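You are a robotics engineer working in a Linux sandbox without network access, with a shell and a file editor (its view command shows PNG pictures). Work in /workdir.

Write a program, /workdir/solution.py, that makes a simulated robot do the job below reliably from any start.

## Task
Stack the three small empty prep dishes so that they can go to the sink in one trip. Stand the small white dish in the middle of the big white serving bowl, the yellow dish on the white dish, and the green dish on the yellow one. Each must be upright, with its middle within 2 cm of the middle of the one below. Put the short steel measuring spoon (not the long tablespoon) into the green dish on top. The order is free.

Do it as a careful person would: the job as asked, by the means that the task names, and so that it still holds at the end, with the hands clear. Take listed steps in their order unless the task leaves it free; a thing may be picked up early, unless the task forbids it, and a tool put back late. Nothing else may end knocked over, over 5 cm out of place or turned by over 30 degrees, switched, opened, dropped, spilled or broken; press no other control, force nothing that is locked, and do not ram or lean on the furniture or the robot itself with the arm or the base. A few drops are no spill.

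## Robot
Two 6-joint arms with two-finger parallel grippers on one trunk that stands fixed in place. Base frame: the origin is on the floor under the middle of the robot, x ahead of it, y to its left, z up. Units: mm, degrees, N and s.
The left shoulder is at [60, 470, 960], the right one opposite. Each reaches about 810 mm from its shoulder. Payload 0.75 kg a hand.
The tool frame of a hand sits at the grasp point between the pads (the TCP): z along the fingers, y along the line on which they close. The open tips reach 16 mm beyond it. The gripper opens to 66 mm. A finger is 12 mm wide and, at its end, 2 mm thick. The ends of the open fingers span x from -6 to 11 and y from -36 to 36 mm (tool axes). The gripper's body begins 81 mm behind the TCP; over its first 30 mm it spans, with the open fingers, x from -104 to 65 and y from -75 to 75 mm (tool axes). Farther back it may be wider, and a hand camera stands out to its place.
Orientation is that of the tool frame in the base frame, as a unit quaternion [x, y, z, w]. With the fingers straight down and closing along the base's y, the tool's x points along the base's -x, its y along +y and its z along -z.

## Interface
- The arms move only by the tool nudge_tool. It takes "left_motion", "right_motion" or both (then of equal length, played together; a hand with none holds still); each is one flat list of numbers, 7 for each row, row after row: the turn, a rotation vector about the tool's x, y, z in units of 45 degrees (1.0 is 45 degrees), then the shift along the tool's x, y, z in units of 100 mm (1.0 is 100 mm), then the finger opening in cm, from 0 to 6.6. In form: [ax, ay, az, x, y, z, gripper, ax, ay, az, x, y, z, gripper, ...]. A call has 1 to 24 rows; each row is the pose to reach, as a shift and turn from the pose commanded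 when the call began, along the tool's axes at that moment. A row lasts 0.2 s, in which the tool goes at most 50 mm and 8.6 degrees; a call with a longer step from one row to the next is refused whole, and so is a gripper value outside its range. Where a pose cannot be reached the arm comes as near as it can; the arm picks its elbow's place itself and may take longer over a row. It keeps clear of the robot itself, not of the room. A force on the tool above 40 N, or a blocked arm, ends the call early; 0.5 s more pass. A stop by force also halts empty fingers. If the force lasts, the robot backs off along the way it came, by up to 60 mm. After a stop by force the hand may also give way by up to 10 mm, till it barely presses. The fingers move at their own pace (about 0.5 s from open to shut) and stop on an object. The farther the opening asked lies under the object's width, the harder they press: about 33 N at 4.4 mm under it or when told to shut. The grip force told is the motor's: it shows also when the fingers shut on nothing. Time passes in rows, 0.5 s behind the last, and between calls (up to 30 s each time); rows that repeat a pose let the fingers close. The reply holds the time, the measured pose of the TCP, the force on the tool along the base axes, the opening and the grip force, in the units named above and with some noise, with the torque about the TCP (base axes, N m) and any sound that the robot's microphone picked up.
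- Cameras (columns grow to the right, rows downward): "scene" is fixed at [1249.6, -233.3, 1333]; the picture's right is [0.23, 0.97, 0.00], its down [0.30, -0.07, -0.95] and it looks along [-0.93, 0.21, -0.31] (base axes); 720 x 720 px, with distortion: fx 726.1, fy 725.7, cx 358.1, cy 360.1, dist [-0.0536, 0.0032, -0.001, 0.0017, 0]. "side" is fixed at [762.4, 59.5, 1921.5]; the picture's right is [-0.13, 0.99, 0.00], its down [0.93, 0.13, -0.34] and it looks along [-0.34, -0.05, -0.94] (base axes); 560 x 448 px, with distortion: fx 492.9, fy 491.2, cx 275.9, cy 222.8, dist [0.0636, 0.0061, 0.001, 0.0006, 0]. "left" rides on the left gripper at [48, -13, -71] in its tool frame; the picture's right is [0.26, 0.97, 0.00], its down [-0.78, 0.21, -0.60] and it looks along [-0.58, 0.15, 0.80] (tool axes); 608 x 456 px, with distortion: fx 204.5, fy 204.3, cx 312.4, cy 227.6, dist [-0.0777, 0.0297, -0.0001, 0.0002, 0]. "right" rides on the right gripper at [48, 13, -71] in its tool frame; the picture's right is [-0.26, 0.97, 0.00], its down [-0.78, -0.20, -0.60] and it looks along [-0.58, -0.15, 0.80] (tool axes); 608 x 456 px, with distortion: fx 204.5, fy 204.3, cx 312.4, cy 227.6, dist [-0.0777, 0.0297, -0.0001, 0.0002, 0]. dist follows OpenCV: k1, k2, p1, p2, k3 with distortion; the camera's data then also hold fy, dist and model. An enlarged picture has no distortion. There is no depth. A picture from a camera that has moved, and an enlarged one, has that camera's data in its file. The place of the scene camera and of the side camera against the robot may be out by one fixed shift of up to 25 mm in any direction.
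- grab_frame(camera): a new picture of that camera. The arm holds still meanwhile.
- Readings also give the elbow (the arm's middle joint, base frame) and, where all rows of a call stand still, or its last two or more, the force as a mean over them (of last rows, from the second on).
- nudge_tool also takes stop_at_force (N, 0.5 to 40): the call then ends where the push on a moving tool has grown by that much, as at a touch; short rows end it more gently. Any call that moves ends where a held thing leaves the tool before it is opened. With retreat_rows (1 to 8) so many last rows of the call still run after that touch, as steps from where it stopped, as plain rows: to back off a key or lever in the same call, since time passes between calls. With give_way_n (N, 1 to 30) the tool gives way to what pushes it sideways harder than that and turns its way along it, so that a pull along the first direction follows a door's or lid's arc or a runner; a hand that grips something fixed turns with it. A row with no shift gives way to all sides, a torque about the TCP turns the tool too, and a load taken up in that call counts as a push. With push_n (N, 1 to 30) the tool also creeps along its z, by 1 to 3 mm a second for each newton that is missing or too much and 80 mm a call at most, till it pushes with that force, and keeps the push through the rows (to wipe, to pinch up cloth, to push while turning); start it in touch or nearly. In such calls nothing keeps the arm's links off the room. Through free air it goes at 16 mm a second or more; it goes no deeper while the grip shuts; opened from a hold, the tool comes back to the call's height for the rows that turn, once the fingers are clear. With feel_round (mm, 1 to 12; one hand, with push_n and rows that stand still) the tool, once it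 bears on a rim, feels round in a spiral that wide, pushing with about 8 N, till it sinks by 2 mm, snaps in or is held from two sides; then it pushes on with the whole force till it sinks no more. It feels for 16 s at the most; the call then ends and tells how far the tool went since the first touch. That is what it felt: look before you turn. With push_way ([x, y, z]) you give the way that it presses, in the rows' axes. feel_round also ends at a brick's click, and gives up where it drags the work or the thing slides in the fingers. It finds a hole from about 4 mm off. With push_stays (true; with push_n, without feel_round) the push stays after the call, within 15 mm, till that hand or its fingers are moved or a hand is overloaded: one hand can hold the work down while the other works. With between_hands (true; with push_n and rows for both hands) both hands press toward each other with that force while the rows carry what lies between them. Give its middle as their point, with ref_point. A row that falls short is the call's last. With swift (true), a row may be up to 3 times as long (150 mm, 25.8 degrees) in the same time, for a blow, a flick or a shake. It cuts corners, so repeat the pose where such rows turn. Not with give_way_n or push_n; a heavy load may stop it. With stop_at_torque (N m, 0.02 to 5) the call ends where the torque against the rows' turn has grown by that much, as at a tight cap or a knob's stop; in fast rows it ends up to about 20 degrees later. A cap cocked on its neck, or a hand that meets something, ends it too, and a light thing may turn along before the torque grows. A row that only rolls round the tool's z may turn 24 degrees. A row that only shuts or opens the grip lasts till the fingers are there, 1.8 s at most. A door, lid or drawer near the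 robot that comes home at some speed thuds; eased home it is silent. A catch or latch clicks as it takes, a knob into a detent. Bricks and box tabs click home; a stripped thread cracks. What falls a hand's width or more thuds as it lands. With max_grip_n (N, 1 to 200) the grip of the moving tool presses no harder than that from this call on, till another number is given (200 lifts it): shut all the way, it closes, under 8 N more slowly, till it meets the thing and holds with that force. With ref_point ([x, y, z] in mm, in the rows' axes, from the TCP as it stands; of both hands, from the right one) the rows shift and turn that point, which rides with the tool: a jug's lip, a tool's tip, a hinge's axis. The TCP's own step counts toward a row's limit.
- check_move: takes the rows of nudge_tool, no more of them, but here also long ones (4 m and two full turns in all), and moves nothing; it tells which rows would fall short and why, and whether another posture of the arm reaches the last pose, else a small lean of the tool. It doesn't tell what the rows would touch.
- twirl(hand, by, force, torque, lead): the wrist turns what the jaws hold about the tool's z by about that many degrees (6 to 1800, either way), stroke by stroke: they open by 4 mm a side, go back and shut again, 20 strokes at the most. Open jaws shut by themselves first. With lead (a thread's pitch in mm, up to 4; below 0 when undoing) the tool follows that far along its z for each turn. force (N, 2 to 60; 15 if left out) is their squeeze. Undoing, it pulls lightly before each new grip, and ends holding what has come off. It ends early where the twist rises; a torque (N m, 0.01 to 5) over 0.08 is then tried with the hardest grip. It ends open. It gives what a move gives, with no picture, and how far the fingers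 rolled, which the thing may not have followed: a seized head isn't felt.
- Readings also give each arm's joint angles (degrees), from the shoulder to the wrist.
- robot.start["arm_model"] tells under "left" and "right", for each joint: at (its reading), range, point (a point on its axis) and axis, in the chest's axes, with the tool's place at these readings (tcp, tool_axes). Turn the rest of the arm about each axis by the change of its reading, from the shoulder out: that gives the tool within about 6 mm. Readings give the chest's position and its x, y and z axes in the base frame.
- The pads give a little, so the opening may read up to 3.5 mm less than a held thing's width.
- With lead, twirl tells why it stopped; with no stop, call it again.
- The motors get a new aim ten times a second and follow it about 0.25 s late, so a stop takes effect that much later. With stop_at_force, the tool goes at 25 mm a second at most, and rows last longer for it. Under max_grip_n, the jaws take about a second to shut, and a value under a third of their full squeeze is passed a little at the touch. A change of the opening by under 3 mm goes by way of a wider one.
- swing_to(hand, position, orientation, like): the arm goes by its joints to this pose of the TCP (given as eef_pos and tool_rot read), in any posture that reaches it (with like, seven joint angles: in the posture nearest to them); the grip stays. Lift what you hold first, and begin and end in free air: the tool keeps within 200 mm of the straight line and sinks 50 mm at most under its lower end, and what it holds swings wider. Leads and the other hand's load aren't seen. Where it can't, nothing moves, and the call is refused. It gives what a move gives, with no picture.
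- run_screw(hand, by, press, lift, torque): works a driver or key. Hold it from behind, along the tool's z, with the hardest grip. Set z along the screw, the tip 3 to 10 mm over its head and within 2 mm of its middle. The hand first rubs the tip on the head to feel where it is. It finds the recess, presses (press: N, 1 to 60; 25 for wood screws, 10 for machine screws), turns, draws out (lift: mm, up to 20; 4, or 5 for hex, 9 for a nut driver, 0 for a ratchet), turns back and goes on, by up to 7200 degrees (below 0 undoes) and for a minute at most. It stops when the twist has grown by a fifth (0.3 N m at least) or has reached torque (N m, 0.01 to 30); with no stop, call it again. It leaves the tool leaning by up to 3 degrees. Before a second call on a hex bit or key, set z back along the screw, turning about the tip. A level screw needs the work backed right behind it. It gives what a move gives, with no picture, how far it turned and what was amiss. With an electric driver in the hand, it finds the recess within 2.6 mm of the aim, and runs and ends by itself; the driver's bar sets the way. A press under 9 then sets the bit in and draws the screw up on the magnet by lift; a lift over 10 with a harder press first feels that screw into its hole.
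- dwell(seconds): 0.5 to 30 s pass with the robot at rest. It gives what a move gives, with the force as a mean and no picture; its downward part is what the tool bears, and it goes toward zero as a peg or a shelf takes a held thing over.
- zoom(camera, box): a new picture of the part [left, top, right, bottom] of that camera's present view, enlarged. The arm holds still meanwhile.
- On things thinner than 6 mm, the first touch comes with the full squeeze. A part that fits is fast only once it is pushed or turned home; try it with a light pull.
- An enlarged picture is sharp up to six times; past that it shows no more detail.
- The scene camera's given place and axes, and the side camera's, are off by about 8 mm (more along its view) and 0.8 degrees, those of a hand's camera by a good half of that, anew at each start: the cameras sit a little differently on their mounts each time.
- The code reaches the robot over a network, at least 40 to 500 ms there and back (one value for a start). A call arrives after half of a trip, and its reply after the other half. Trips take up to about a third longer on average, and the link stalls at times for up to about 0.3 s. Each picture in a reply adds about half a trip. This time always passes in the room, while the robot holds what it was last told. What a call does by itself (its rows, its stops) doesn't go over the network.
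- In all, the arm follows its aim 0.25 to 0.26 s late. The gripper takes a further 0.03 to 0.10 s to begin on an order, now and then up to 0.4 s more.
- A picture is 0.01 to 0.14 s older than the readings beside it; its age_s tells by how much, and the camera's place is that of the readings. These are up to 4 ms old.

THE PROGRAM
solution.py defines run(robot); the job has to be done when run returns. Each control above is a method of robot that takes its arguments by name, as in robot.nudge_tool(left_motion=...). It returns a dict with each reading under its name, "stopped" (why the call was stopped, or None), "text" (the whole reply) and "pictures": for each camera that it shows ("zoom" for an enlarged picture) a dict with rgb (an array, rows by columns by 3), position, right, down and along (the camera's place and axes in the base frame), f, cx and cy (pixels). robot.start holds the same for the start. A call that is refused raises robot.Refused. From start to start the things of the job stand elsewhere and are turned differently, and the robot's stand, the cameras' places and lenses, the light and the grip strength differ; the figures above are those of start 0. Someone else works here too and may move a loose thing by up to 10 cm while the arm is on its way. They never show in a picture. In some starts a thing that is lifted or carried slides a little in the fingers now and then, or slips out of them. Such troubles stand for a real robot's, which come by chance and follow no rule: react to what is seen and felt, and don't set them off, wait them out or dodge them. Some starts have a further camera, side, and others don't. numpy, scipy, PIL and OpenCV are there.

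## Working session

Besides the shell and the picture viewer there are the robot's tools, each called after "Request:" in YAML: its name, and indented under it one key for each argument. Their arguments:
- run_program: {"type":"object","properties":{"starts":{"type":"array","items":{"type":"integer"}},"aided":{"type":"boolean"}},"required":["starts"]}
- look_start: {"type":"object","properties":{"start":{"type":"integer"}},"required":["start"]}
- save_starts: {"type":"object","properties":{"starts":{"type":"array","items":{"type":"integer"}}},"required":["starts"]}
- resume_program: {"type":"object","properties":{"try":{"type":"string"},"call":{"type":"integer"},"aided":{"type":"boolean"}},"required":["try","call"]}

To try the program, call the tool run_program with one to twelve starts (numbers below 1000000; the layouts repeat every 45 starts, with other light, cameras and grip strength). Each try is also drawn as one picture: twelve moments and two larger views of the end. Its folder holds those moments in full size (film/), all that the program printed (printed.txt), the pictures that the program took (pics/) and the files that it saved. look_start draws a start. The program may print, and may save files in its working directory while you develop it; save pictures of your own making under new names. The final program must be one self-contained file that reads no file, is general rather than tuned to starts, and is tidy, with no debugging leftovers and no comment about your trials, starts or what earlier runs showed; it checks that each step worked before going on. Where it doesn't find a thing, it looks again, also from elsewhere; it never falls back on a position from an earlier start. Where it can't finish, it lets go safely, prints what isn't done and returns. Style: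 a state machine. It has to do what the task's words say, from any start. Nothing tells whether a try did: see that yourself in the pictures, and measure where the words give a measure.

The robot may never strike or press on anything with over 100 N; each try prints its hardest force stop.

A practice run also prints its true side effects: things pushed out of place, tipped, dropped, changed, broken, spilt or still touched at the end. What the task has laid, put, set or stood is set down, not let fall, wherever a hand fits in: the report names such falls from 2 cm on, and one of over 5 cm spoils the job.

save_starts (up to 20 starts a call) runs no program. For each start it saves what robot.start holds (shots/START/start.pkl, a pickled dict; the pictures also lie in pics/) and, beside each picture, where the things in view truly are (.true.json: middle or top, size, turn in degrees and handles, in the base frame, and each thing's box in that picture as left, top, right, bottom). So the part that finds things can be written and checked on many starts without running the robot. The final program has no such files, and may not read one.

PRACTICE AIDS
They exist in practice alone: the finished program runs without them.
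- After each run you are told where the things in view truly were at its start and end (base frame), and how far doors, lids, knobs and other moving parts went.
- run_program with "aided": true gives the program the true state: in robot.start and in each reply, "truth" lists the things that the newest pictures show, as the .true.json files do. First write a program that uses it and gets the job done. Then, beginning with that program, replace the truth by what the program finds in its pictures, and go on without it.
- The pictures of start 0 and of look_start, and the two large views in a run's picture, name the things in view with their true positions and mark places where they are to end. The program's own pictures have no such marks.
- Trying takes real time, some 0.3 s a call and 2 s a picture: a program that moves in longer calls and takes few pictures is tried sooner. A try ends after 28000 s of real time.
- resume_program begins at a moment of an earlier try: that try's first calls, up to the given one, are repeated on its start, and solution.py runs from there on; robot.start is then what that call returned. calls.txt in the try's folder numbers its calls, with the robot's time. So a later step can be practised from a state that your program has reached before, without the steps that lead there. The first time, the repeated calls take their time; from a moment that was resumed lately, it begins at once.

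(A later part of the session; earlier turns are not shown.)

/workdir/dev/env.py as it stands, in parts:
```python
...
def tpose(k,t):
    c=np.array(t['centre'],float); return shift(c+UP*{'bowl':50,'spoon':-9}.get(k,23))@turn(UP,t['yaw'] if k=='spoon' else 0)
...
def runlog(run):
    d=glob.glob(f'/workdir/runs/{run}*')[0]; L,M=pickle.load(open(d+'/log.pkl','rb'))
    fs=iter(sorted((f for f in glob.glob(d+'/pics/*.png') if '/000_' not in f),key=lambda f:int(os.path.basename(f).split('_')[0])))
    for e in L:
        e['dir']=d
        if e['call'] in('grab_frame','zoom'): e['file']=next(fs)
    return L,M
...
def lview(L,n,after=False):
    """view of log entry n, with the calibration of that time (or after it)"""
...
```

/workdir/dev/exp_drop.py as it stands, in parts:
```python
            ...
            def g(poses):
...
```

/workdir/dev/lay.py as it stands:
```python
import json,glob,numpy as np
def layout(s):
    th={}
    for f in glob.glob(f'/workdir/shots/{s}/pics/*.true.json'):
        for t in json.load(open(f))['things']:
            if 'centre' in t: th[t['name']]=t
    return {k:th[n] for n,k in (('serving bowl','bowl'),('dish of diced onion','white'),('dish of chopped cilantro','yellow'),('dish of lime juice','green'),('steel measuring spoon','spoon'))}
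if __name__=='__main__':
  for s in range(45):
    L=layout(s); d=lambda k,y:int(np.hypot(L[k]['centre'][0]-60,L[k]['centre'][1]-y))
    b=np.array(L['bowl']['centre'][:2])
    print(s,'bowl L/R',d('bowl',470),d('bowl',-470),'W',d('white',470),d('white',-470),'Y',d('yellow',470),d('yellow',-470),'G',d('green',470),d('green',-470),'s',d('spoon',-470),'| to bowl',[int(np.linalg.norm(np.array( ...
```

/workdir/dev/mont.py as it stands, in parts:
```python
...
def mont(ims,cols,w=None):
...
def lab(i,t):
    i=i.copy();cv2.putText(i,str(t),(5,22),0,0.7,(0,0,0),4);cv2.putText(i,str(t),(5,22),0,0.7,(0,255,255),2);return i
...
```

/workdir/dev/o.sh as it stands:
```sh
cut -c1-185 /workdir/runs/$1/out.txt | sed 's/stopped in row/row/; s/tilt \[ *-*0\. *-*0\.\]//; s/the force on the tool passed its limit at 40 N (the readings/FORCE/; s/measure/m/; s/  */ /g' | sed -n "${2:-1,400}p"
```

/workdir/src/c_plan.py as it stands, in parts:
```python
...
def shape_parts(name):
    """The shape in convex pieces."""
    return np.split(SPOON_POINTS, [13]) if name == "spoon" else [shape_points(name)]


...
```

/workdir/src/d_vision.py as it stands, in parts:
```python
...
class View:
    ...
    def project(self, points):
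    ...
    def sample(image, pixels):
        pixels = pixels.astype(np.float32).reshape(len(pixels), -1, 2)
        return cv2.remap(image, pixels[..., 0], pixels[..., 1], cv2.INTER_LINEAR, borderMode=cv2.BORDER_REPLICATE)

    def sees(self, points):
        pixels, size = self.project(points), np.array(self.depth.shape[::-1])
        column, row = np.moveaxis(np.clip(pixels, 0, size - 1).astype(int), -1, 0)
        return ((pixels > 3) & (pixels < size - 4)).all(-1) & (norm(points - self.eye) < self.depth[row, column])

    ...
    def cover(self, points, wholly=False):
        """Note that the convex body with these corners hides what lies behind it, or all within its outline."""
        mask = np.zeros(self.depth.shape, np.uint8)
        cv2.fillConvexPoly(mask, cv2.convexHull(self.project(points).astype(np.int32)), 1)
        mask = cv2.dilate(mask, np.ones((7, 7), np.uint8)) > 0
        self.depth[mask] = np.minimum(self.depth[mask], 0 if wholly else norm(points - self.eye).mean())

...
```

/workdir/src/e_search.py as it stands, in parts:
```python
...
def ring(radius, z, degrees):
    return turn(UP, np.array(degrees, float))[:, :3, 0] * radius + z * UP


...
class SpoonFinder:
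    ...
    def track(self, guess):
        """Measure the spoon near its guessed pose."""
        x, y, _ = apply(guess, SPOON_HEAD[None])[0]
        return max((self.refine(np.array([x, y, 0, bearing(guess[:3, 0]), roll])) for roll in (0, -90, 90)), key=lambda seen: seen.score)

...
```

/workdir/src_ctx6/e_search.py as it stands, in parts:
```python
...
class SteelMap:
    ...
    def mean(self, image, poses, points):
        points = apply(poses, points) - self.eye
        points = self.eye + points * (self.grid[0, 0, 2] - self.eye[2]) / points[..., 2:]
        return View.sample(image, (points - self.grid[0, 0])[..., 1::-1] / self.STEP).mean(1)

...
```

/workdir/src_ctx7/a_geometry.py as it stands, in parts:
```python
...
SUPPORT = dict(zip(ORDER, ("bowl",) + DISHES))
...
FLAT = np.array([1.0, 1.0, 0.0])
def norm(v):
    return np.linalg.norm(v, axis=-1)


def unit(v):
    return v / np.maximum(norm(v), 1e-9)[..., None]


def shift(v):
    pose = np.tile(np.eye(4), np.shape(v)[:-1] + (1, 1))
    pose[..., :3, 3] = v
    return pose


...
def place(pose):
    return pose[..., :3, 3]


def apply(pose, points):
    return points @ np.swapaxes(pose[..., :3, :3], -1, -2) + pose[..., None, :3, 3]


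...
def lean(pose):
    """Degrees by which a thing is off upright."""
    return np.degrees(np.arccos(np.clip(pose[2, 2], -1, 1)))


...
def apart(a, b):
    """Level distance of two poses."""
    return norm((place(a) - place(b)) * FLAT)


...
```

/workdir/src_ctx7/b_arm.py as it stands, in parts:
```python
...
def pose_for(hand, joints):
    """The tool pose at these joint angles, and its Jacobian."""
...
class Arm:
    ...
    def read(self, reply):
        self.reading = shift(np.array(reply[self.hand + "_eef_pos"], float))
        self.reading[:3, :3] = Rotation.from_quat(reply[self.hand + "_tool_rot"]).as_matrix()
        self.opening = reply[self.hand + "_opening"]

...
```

View /tmp/g.png

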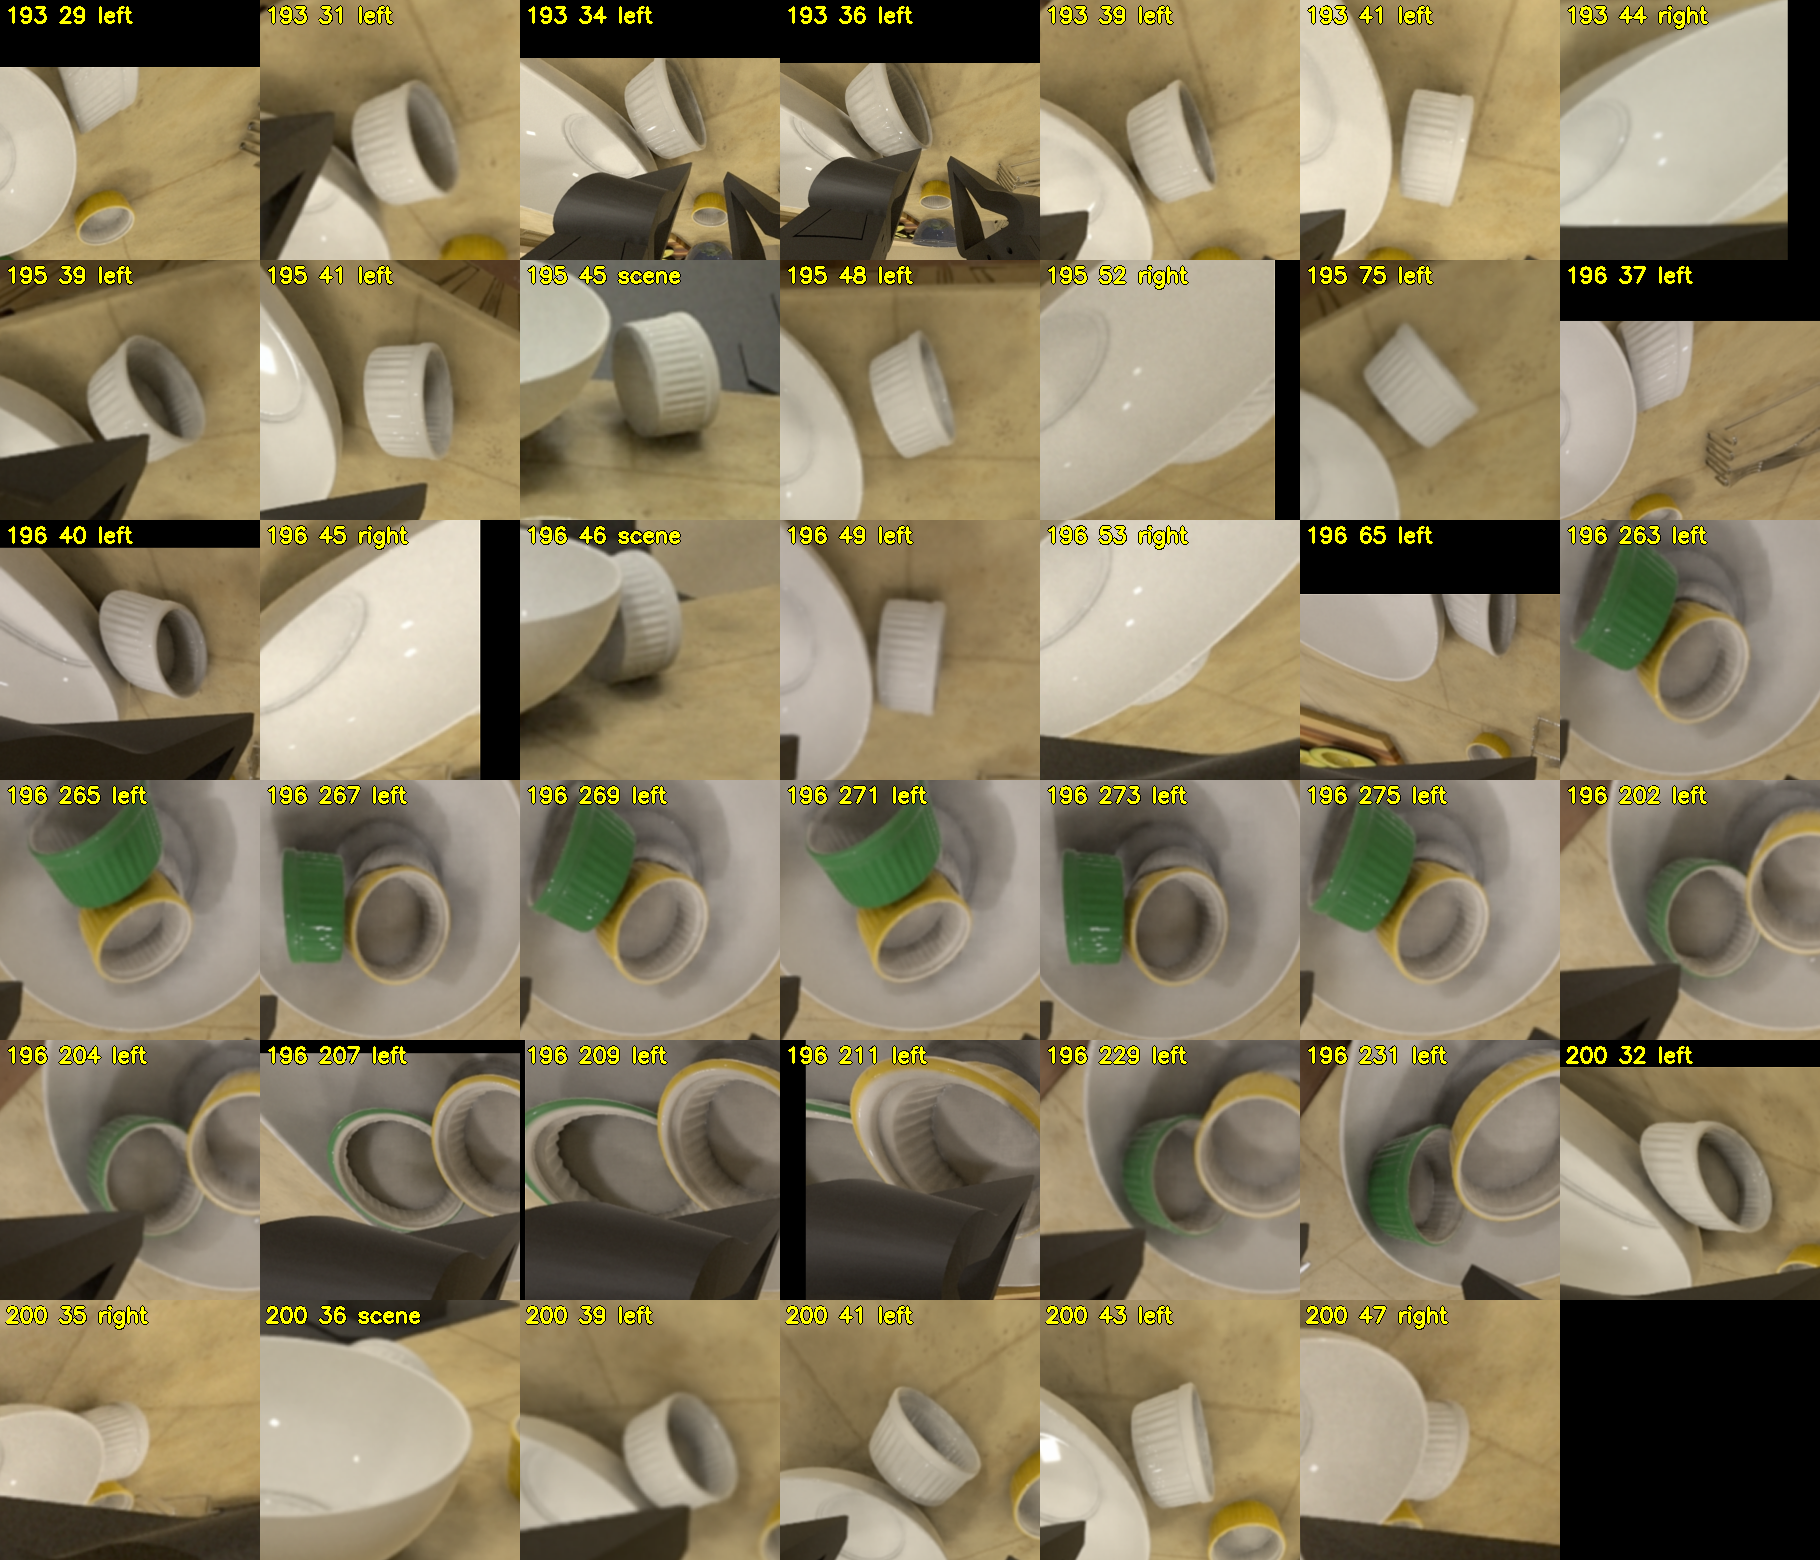

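```bash
cd /workdir && export OMP_NUM_THREADS=1 && sh dev/o.sh 024_start196 | sed -n '/RECOVER green/,$p' | grep -v "refind bowl" | head -52 | cut -c1-150; sh dev/o.sh 024_start198 | grep -B7 -A2 "row 22" | cut -c1-150
```

```text
199 t477 RECOVER green right -> INSPECT open 30.5 [365.0, 36.0, 984.0] tilt 41
202 m yellow q0.75 s0.63 err [-2.6 1.7 0.9] [-2.9 -0.2 0.6]
202 t488 INSPECT yellow left -> LOCATE open 66.0 [384.0, 126.0, 987.0] tilt 0
204 refind yellow q0.75 s0.68 err [-3. 1.6 0.9] [-2.9 -0.2 0.6]
204 t491 LOCATE yellow left -> PLAN open 66.0 [384.0, 126.0, 987.0] tilt 0
204 t491 PLAN yellow left -> APPROACH open 66.0 [384.0, 126.0, 987.0] tilt 0 tilt 10 tip [ 1.6 42. -18. ] stop None
207 m yellow q0.80 s0.69 err [-2.3 2.6 1.6] [-2.9 -0.2 0.6]
209 m yellow q0.77 s0.67 err [-1.7 2.3 1.5] [-2.9 -0.2 0.6]
211 m yellow q0.54 s0.48 err [-1.4 1.6 1.8] [-2.9 -0.2 0.6]
211 t511 APPROACH yellow left -> GRASP open 30.0 [384.0, 126.0, 987.0] tilt 0
214 held True open 4.0 tip [ -0. 40.3 -18.1] tilt 11 err [-2.2 1.4 1.7] [-0.4 -1.9] 3
214 t515 GRASP yellow left -> CARRY open 4.0 [385.0, 129.0, 1007.0] tilt 3
217 held True open 4.0 tip [ -0.2 40.7 -17.4] tilt 11 err [-1.9 2.1 1.3] [ 0. -0.8] 1
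217 t521 CARRY yellow left -> SET_DOWN open 4.0 [336.0, 188.0, 1055.0] tilt 1
219 held True open 4.0 tip [ 0.1 41. -16.6] tilt 12 err [-2.6 2.2 1.2] [ 0.9 -0.5] 1
219 support white True change [0. 0. 0.] rel [-10.1 -18.1 -1. ]
221 held True open 4.0 tip [ -0.4 40.6 -17.3] tilt 11 err [-2.1 1.8 2. ] [-0.7 0. ] 2
221 support white True change [0. 0. 0.] rel [-10.6 -17.6 -1.8]
227 t541 SET_DOWN yellow left -> INSPECT open 30.2 [375.0, 106.0, 988.0] tilt 1
229 m yellow q0.74 s0.66 err [-4.3 1.6 1.4] [-2.7 -0.4 0.7]
229 t544 INSPECT green left -> LOCATE open 66.0 [366.0, 32.0, 977.0] tilt 54
231 refind green MISS 
233 refind green q0.84 s0.55 err [ 4.3 16. -10.6] tilt [12.4 45. ] [-2.7 -0.4 0.7]
233 t555 LOCATE green left -> PLAN open 66.0 [366.0, 32.0, 977.0] tilt 54
233 t555 PLAN green left -> APPROACH open 66.0 [366.0, 32.0, 977.0] tilt 54 tilt 19 tip [ 3.1 -42. -18. ] stop None
236 m green q0.57 s0.50 err [ 4.1 20.9 -8.1] tilt [10.9 44.2] [-2.7 -0.4 0.7]
238 m green q0.57 s0.51 err [ 2.9 20.5 -8.4] tilt [11.3 44. ] [-2.7 -0.4 0.7]
241 m green q0.55 s0.49 err [ 4.2 18.6 -8.8] tilt [11.5 44.5] [-2.7 -0.4 0.7]
241 t571 APPROACH green left -> GRASP open 29.5 [365.0, 33.0, 977.0] tilt 54
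244 held True open 5.5 tip [ 3.2 -40.1 -20.1] tilt 19 err [ 3.7 20. -8.8] [11.1 45.3] 55
244 t575 GRASP green left -> CARRY open 5.5 [364.0, 31.0, 994.0] tilt 55
247 held True open 5.5 tip [ 3.1 -39.8 -20.4] tilt 20 err [ 0.9 -0.4 2.1] [0.4 0.4] 1
247 t584 CARRY green left -> SET_DOWN open 5.5 [321.0, 150.0, 1106.0] tilt 1
249 held True open 5.5 tip [ 2.9 -40. -20.4] tilt 19 err [ 0.5 -0.8 1.8] [0.3 0.1] 1
249 support yellow False change [0. 0. 0.] rel [-14.4 -13.1 -0.4]
249 t588 SET_DOWN green left -> CARRY open 5.5 [367.0, 106.0, 1089.0] tilt 1
251 held True open 5.5 tip [ 2.5 -39.9 -20. ] tilt 20 err [-0. -0.3 1.1] [-0.2 0.1] 1
251 t591 CARRY green left -> SET_DOWN open 5.5 [330.0, 147.0, 1104.0] tilt 1
253 held True open 5.5 tip [ 2.9 -40.1 -20.4] tilt 19 err [-0. -0.2 1.2] [-0.1 0. ] 1
253 support yellow False change [0. 0. 0.] rel [-13.5 -13.5 0. ]
255 held True open 5.5 tip [ 2.6 -40.1 -20.2] tilt 19 err [ 0.4 -0.2 1.3] [0.2 0.2] 1
255 support yellow False change [0. 0. 0.] rel [-14. -13.4 -0.1]
261 t607 SET_DOWN green left -> INSPECT open 30.2 [332.0, 84.0, 982.0] tilt 77
263 m green MISS 
265 m green MISS 
267 m green MISS 
267 t622 INSPECT green left -> INSPECT open 66.0 [332.0, 84.0, 982.0] tilt 77
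269 m yellow MISS 
271 m yellow MISS 
273 m yellow MISS 
273 t637 INSPECT green left -> INSPECT open 66.0 [332.0, 84.0, 982.0] tilt 77
275 m white MISS 
281 t632 LOCATE spoon right -> PLAN open 66.0 [518.0, -293.0, 920.0] tilt 51
281 t632 PLAN spoon right -> APPROACH open 66.0 [518.0, -293.0, 920.0] tilt 51 tilt 10 tip [-27.7 -0. 0.9] stop None
285 m spoon q0.26 s0.26 err [ 1.1 -5.5 -1. ] tilt (41, 0, 37.0, 51) [-0. 2.2 0.9]
287 m spoon q0.41 s0.41 err [ 4.2 -5.7 -1. ] tilt (36, 0, 37.0, 51) [-0. 2.2 0.9]
291 t660 APPROACH spoon right -> GRASP open 29.8 [518.0, -293.0, 920.0] tilt 51
296 held True open 1.0 tip [-27.8 -9.6 10.3] tilt 88 err [-4.2 4.1 6. ] [ 42.2 -38.8] 90
296 t665 GRASP spoon right -> CARRY open 1.0 [516.0, -291.0, 986.0] tilt 90
298 TEXT row 22 (right hand): the held thing left the tool; the commanded pose is now th [433.5, -178.2, 1105.4] [-4.2, -1.0, -4.6] ['heard: thud']
299 TEXT [433.6, -178.5, 1105.5] [-2.6, -2.6, -3.4] ['heard: thud']
301 t681 RECOVER spoon right -> INSPECT open 22.0 [155.0, 83.0, 57.0] tilt 174
```

```bash
cd /workdir && export OMP_NUM_THREADS=1 && cat > dev/vedge.py <<'EOF'
exec(open('/workdir/dev/env.py').read())
ims=[]
for run in sys.argv[1:]:
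    L,M=runlog(run); G=np.stack(np.broadcast_arrays(*np.ogrid[150:800:2,-500:550:2],910.),-1); im=np.zeros(G.shape,np.uint8); best=np.full(G.shape[:2],1e9)
    for e in L:
        if e['state']=='SURVEY' and e['call']=='grab_frame' and e['kw']['camera']!='scene':
            v=lview(L,e['n'],True); d=np.where(v.sees(G),norm(G-v.eye),1e9); s=(255*(v.sample(v.rgb,v.project(G))[...,::-1]/255)**.75).astype(np.uint8); im[d<best]=s[d<best]; best=np.minimum(best,d)
    px=lambda p:(int((p[1]+500)/2),int((p[0]-150)/2))
    for m in M:
        e=L[m['n']-1]
        if m['state'] in('CARRY','SET_DOWN') and e['holding']:
            P=[place(pose_for(m['h'],j)[0]@np.linalg.inv(e['grip'])) for j in m['path']]
            cv2.polylines(im,[np.array([px(p) for p in P])],False,dict(white=(255,255,255),yellow=(0,255,255),green=(0,160,0),spoon=(255,0,0))[e['name']],2)
    cv2.circle(im,px(L[-1]['T']['bowl']['centre']),62,(0,0,255),1)
    ims.append(lab(im[::-1,::-1].copy(),run[-3:]))
cv2.imwrite('/tmp/g.png',mont(ims,3))
EOF
python dev/vedge.py 024_start198 020_start181 020_start182 020_start185 020_start187 020_start189 020_start190 020_start191 020_start192
```

```text
(no output)
```

View /tmp/g.png

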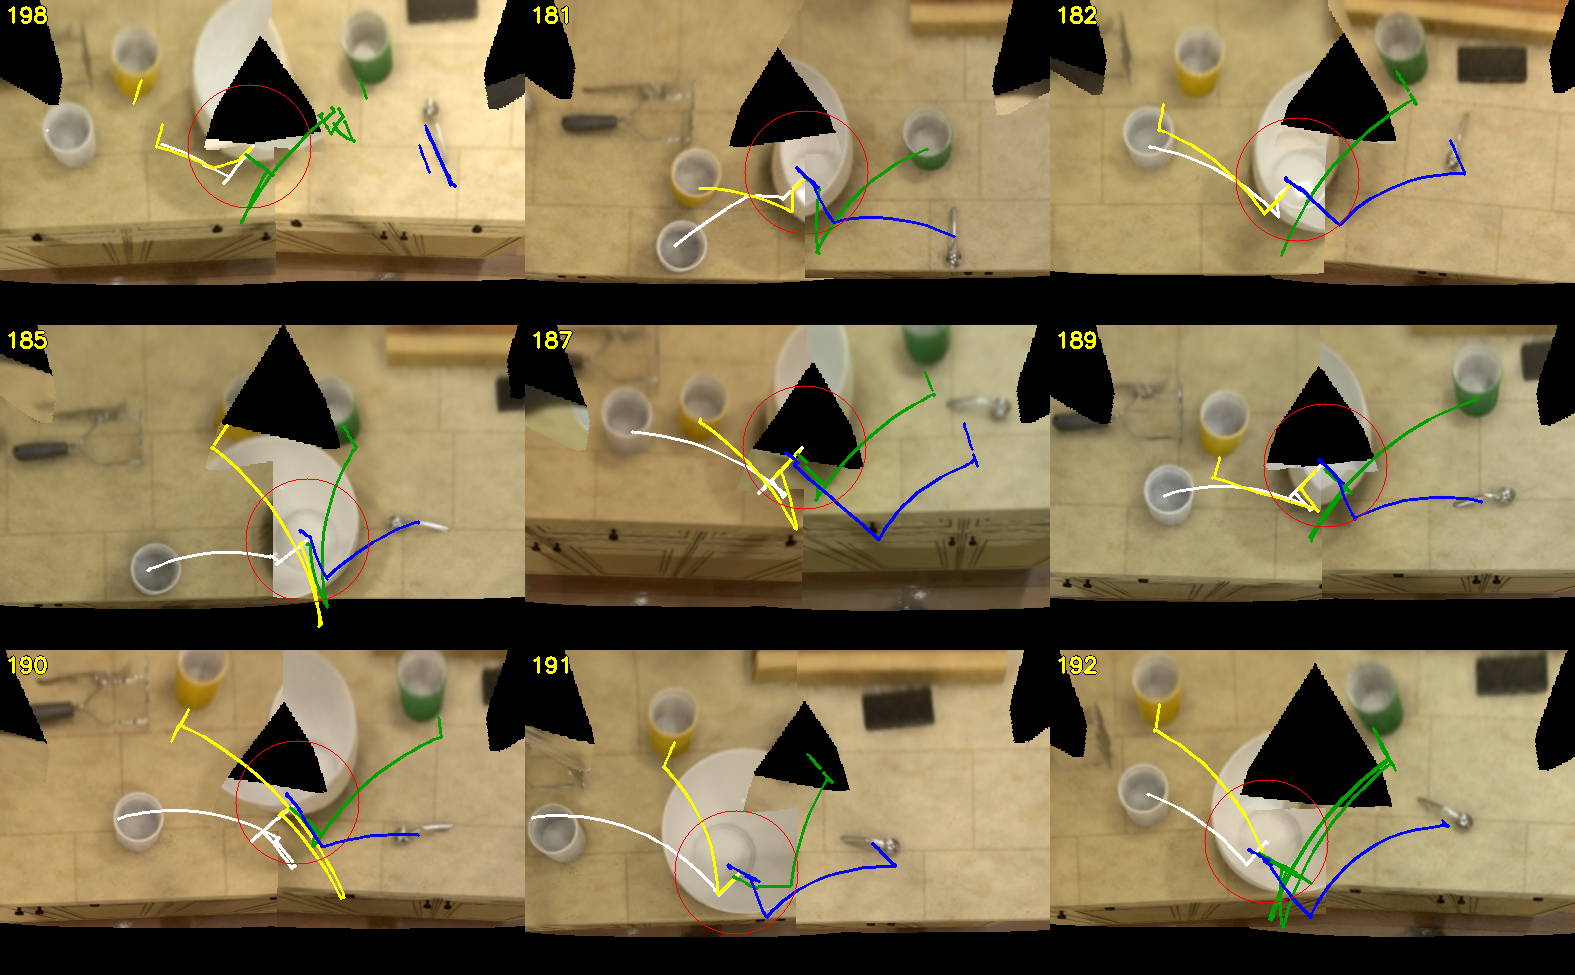

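```bash
cd /workdir && export OMP_NUM_THREADS=1 && cat > dev/thover.py <<'EOF'
exec(open('/workdir/dev/env.py').read())
rng=np.random.default_rng(0); ims=[]; rows=[]
for d in sorted(glob.glob('/workdir/runs/018*')+glob.glob('/workdir/runs/020*')):
    L,M=runlog(os.path.basename(d))
    for i,e in enumerate(L):
        if e['state']=='SET_DOWN' and e['call']=='grab_frame' and L[i-1]['state']=='SET_DOWN' and not any(x['call']=='grab_frame' and x['state']=='SET_DOWN' for x in L[i-3:i]):
            k=e['name']; sup=SUPPORT[k]
            if apart(tpose(k,e['T'][k]),e['things']['bowl'])>90: continue
            v=lview(L,e['n']); P=v.tool@np.linalg.inv(L[i+1]['grip'])
            for part in shape_parts(k): v.cover(apply(P,part))
            fin=next(x for x in L[i+3:] if x['call']=='nudge_tool')['things']
            top=place(fin[sup]); bowl=place(fin['bowl'])
            off=unit(rng.normal(size=3)*[1,1,.3])*12
            s=track(v,sup,shift(top+off),12,1.5,None if sup=='bowl' else bowl-top)
            rim=v.sees(bowl+ring(125,0,range(0,360,10))).mean(); srim=v.sees(top+ring(44,0,range(0,360,10))).mean()
            far=track(v,sup,shift(top+unit(off*FLAT)*rng.uniform(35,100)),12,1.5,None if sup=='bowl' else bowl-top)
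            rows.append((k,os.path.basename(d)[-3:],e['n'],180-lean(v.tool),rim,srim,s.quality,s.score,norm(place(s.pose)-top),far.quality,far.score,norm(place(far.pose)-top)))
for r in sorted(rows,key=lambda r:(r[0],r[3])): print('%s %s %d tilt %.0f rim %.2f sup %.2f q%.2f s%.2f e%.0f | far q%.2f s%.2f e%.0f'%r)
EOF
python dev/thover.py
```

```text
green 167 98 tilt 10 rim 0.28 sup 0.11 q0.73 s0.57 e2 | far q0.16 s0.15 e86
green 171 92 tilt 24 rim 0.22 sup 0.00 q0.89 s0.51 e3 | far q0.13 s0.07 e44
green 188 90 tilt 25 rim 0.33 sup 0.19 q0.69 s0.55 e3 | far q0.09 s0.08 e75
green 190 189 tilt 29 rim 0.28 sup 0.00 q0.77 s0.62 e1 | far q0.13 s0.11 e89
green 186 109 tilt 30 rim 0.33 sup 0.00 q0.73 s0.58 e2 | far q0.09 s0.05 e52
green 172 91 tilt 30 rim 0.28 sup 0.22 q0.71 s0.59 e1 | far q0.08 s0.06 e41
green 169 81 tilt 31 rim 0.31 sup 0.19 q0.86 s0.72 e1 | far q0.12 s0.10 e52
green 185 97 tilt 32 rim 0.25 sup 0.25 q0.78 s0.63 e1 | far q0.14 s0.10 e95
green 181 114 tilt 33 rim 0.25 sup 0.00 q0.79 s0.58 e2 | far q0.07 s0.05 e104
green 135 96 tilt 33 rim 0.25 sup 0.00 q0.62 s0.45 e4 | far q0.10 s0.06 e27
green 136 82 tilt 33 rim 0.31 sup 0.11 q0.66 s0.51 e2 | far q0.06 s0.05 e100
green 184 88 tilt 34 rim 0.28 sup 0.17 q0.76 s0.62 e2 | far q0.24 s0.15 e51
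green 166 84 tilt 37 rim 0.28 sup 0.08 q0.79 s0.58 e3 | far q0.46 s0.27 e92
green 158 89 tilt 38 rim 0.25 sup 0.33 q0.81 s0.66 e1 | far q0.19 s0.12 e105
green 182 92 tilt 39 rim 0.33 sup 0.00 q0.79 s0.63 e2 | far q0.19 s0.12 e93
green 139 97 tilt 40 rim 0.25 sup 0.17 q0.83 s0.65 e2 | far q0.00 s0.00 e57
green 170 81 tilt 41 rim 0.25 sup 0.14 q0.81 s0.62 e2 | far q0.04 s0.03 e38
green 189 92 tilt 42 rim 0.28 sup 0.14 q0.83 s0.63 e0 | far q0.09 s0.07 e80
green 192 135 tilt 43 rim 0.28 sup 0.17 q0.85 s0.67 e1 | far q0.13 s0.10 e89
green 191 121 tilt 45 rim 0.31 sup 0.44 q0.80 s0.68 e2 | far q0.10 s0.07 e80
green 187 114 tilt 46 rim 0.28 sup 0.50 q0.74 s0.63 e0 | far q0.24 s0.19 e80
green 154 95 tilt 46 rim 0.33 sup 0.25 q0.82 s0.68 e1 | far q0.28 s0.20 e30
green 192 88 tilt 46 rim 0.31 sup 0.19 q0.83 s0.66 e0 | far q0.36 s0.27 e29
spoon 167 171 tilt 37 rim 0.39 sup 0.42 q0.80 s0.65 e0 | far q0.08 s0.06 e30
spoon 185 130 tilt 38 rim 0.47 sup 0.31 q0.90 s0.73 e0 | far q0.07 s0.06 e91
spoon 188 121 tilt 42 rim 0.50 sup 0.67 q0.77 s0.67 e1 | far q0.06 s0.05 e107
spoon 171 123 tilt 47 rim 0.42 sup 0.39 q0.79 s0.63 e0 | far q0.07 s0.05 e68
spoon 172 122 tilt 48 rim 0.44 sup 0.58 q0.72 s0.61 e1 | far q0.11 s0.06 e70
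spoon 135 144 tilt 50 rim 0.42 sup 0.53 q0.70 s0.59 e1 | far q0.14 s0.10 e48
spoon 169 113 tilt 50 rim 0.39 sup 0.50 q0.87 s0.72 e1 | far q0.11 s0.08 e113
spoon 136 112 tilt 50 rim 0.44 sup 0.56 q0.76 s0.65 e1 | far q0.16 s0.10 e65
spoon 186 143 tilt 51 rim 0.39 sup 0.56 q0.69 s0.58 e1 | far q0.00 s0.00 e90
spoon 181 144 tilt 51 rim 0.42 sup 0.56 q0.80 s0.68 e1 | far q0.19 s0.11 e73
spoon 190 220 tilt 52 rim 0.42 sup 0.64 q0.72 s0.63 e2 | far q0.25 s0.15 e22
spoon 184 119 tilt 57 rim 0.39 sup 0.44 q0.65 s0.53 e1 | far q0.00 s0.00 e88
spoon 139 128 tilt 57 rim 0.36 sup 0.28 q0.88 s0.67 e1 | far q0.20 s0.15 e86
spoon 166 118 tilt 58 rim 0.36 sup 0.56 q0.73 s0.63 e1 | far q0.18 s0.12 e99
spoon 170 116 tilt 59 rim 0.39 sup 0.50 q0.72 s0.61 e1 | far q0.19 s0.11 e62
spoon 191 157 tilt 59 rim 0.39 sup 0.42 q0.79 s0.65 e1 | far q0.00 s0.00 e94
spoon 154 128 tilt 59 rim 0.39 sup 0.42 q0.85 s0.69 e1 | far q0.09 s0.06 e72
spoon 189 123 tilt 59 rim 0.39 sup 0.47 q0.84 s0.69 e1 | far q0.07 s0.06 e77
spoon 182 124 tilt 59 rim 0.36 sup 0.50 q0.77 s0.63 e2 | far q0.13 s0.08 e91
spoon 192 171 tilt 66 rim 0.31 sup 0.22 q0.77 s0.56 e1 | far q0.12 s0.07 e59
spoon 187 155 tilt 76 rim 0.17 sup 0.19 q0.83 s0.53 e3 | far q0.10 s0.04 e62
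spoon 158 123 tilt 76 rim 0.33 sup 0.36 q0.77 s0.63 e0 | far q0.25 s0.13 e73
white 172 27 tilt 7 rim 0.39 sup 0.00 q0.84 s0.58 e3 | far q0.18 s0.11 e87
white 192 25 tilt 9 rim 0.22 sup 0.31 q0.93 s0.54 e1 | far q0.09 s0.05 e72
white 184 33 tilt 10 rim 0.53 sup 0.00 q0.91 s0.67 e0 | far q0.25 s0.15 e71
white 139 41 tilt 10 rim 0.44 sup 0.03 q0.87 s0.61 e0 | far q0.27 s0.15 e50
white 183 35 tilt 10 rim 0.53 sup 0.00 q0.89 s0.66 e1 | far q0.09 s0.06 e94
white 169 25 tilt 10 rim 0.44 sup 0.00 q0.84 s0.61 e1 | far q0.18 s0.10 e44
white 182 25 tilt 10 rim 0.42 sup 0.00 q0.95 s0.65 e0 | far q0.14 s0.10 e97
white 191 61 tilt 12 rim 0.25 sup 0.42 q0.97 s0.59 e1 | far q0.12 s0.08 e63
white 170 25 tilt 16 rim 0.25 sup 0.25 q0.97 s0.58 e1 | far q0.00 s0.00 e90
white 158 26 tilt 16 rim 0.31 sup 0.03 q0.98 s0.61 e0 | far q0.00 s0.00 e96
white 188 33 tilt 19 rim 0.25 sup 0.00 q0.90 s0.55 e0 | far q0.29 s0.15 e45
white 171 26 tilt 21 rim 0.28 sup 0.00 q0.97 s0.59 e0 | far q0.00 s0.00 e91
white 154 34 tilt 22 rim 0.31 sup 0.00 q0.92 s0.54 e1 | far q0.18 s0.10 e49
white 135 35 tilt 24 rim 0.22 sup 0.00 q0.95 s0.53 e0 | far q0.27 s0.14 e38
white 181 26 tilt 24 rim 0.31 sup 0.00 q0.93 s0.58 e1 | far q0.20 s0.11 e49
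white 185 31 tilt 24 rim 0.31 sup 0.08 q0.95 s0.62 e2 | far q0.19 s0.12 e46
white 136 26 tilt 25 rim 0.36 sup 0.11 q0.94 s0.62 e1 | far q0.17 s0.11 e66
white 189 26 tilt 27 rim 0.25 sup 0.00 q0.93 s0.53 e1 | far q0.00 s0.00 e84
white 190 74 tilt 30 rim 0.14 sup 0.00 q0.00 s0.00 e12 | far q0.00 s0.00 e59
white 166 26 tilt 30 rim 0.17 sup 0.00 q0.00 s0.00 e12 | far q0.00 s0.00 e83
white 186 52 tilt 31 rim 0.22 sup 0.00 q0.92 s0.53 e1 | far q0.16 s0.09 e60
white 168 28 tilt 32 rim 0.31 sup 0.00 q0.91 s0.59 e1 | far q0.22 s0.14 e42
white 167 37 tilt 35 rim 0.22 sup 0.22 q0.95 s0.55 e2 | far q0.39 s0.22 e60
white 187 55 tilt 37 rim 0.22 sup 0.00 q0.92 s0.51 e0 | far q0.00 s0.00 e68
yellow 183 62 tilt 11 rim 0.42 sup 0.08 q0.90 s0.75 e1 | far q0.22 s0.14 e92
yellow 182 60 tilt 13 rim 0.19 sup 0.00 q0.89 s0.51 e5 | far q0.25 s0.16 e39
yellow 170 53 tilt 13 rim 0.22 sup 0.42 q0.74 s0.64 e0 | far q0.30 s0.21 e17
yellow 169 52 tilt 17 rim 0.22 sup 0.42 q0.69 s0.60 e1 | far q0.12 s0.10 e81
yellow 171 61 tilt 20 rim 0.28 sup 0.00 q0.76 s0.61 e1 | far q0.26 s0.17 e68
yellow 191 88 tilt 22 rim 0.22 sup 0.50 q0.75 s0.65 e1 | far q0.11 s0.08 e59
yellow 188 60 tilt 27 rim 0.28 sup 0.36 q0.80 s0.69 e1 | far q0.08 s0.07 e89
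yellow 139 68 tilt 27 rim 0.22 sup 0.50 q0.68 s0.59 e1 | far q0.15 s0.11 e72
yellow 172 57 tilt 27 rim 0.22 sup 0.50 q0.64 s0.56 e1 | far q0.06 s0.05 e91
yellow 181 71 tilt 27 rim 0.25 sup 0.00 q0.87 s0.66 e2 | far q0.21 s0.15 e100
yellow 136 53 tilt 27 rim 0.31 sup 0.28 q0.76 s0.65 e1 | far q0.16 s0.13 e82
yellow 184 60 tilt 28 rim 0.28 sup 0.53 q0.64 s0.56 e1 | far q0.08 s0.07 e46
yellow 186 81 tilt 28 rim 0.22 sup 0.00 q0.93 s0.72 e1 | far q0.19 s0.11 e62
yellow 158 54 tilt 29 rim 0.19 sup 0.53 q0.66 s0.57 e1 | far q0.21 s0.14 e100
yellow 192 53 tilt 31 rim 0.19 sup 0.19 q0.50 s0.38 e3 | far q0.28 s0.21 e22
yellow 189 61 tilt 32 rim 0.28 sup 0.03 q0.82 s0.62 e3 | far q0.12 s0.06 e72
yellow 168 59 tilt 35 rim 0.28 sup 0.22 q0.73 s0.60 e1 | far q0.09 s0.06 e51
yellow 185 65 tilt 35 rim 0.25 sup 0.28 q0.67 s0.54 e2 | far q0.12 s0.10 e105
yellow 167 70 tilt 42 rim 0.22 sup 0.33 q0.77 s0.61 e3 | far q0.18 s0.10 e88
yellow 187 83 tilt 42 rim 0.22 sup 0.08 q0.71 s0.50 e1 | far q0.00 s0.00 e91
yellow 135 68 tilt 47 rim 0.31 sup 0.22 q0.77 s0.60 e0 | far q0.00 s0.00 e82
yellow 190 118 tilt 47 rim 0.17 sup 0.00 q0.00 s0.00 e12 | far q0.00 s0.00 e68
yellow 166 56 tilt 48 rim 0.22 sup 0.14 q0.85 s0.58 e1 | far q0.00 s0.00 e82
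yellow 154 68 tilt 52 rim 0.19 sup 0.03 q0.95 s0.52 e1 | far q0.15 s0.11 e48
```

```bash
cd /workdir; ls; ls dev src; wc -l src/*; cat dev/build.sh
```

```text
dev
pics
runs
shots
solution.py
src
src_ctx2
src_ctx5
src_ctx6
src_ctx7
start0
dev:
arm0.py
build.sh
env.py
exp1.py
exp2.py
exp3.py
exp_collect.py
exp_drop.py
exp_margin.py
exp_resume.py
exp_spoon.py
exp_truthspoon.py
hook.py
kin.py
lay.py
mont.py
o.sh
rsp2.py
sedge.py
slips.py
snew.py
solution_019.py
sp.py
sp2.py
spdata.py
spoonset.py
sub.py
t1.py
tab.py
tedge.py
tglint.py
tglint2.py
thover.py
tnear.py
tplan.py
tsearch.py
tsp.py
tsp2.py
tspoon.py
ttip.py
ttouch.py
vedge.py
vheld.py
vis.py
vsp2.py
vtip.py

src:
a_geometry.py
b_arm.py
c_plan.py
d_vision.py
e_search.py
f_job.py
  116 src/a_geometry.py
  225 src/b_arm.py
  230 src/c_plan.py
  210 src/d_vision.py
  282 src/e_search.py
  607 src/f_job.py
 1670 total
cd /workdir; cat src/[a-f]_*.py > solution.py
if [ "$1" = dev ]; then cat dev/hook.py >> solution.py; [ -n "$2" ] && cat dev/$2.py >> solution.py; fi
python -c "import solution"
```

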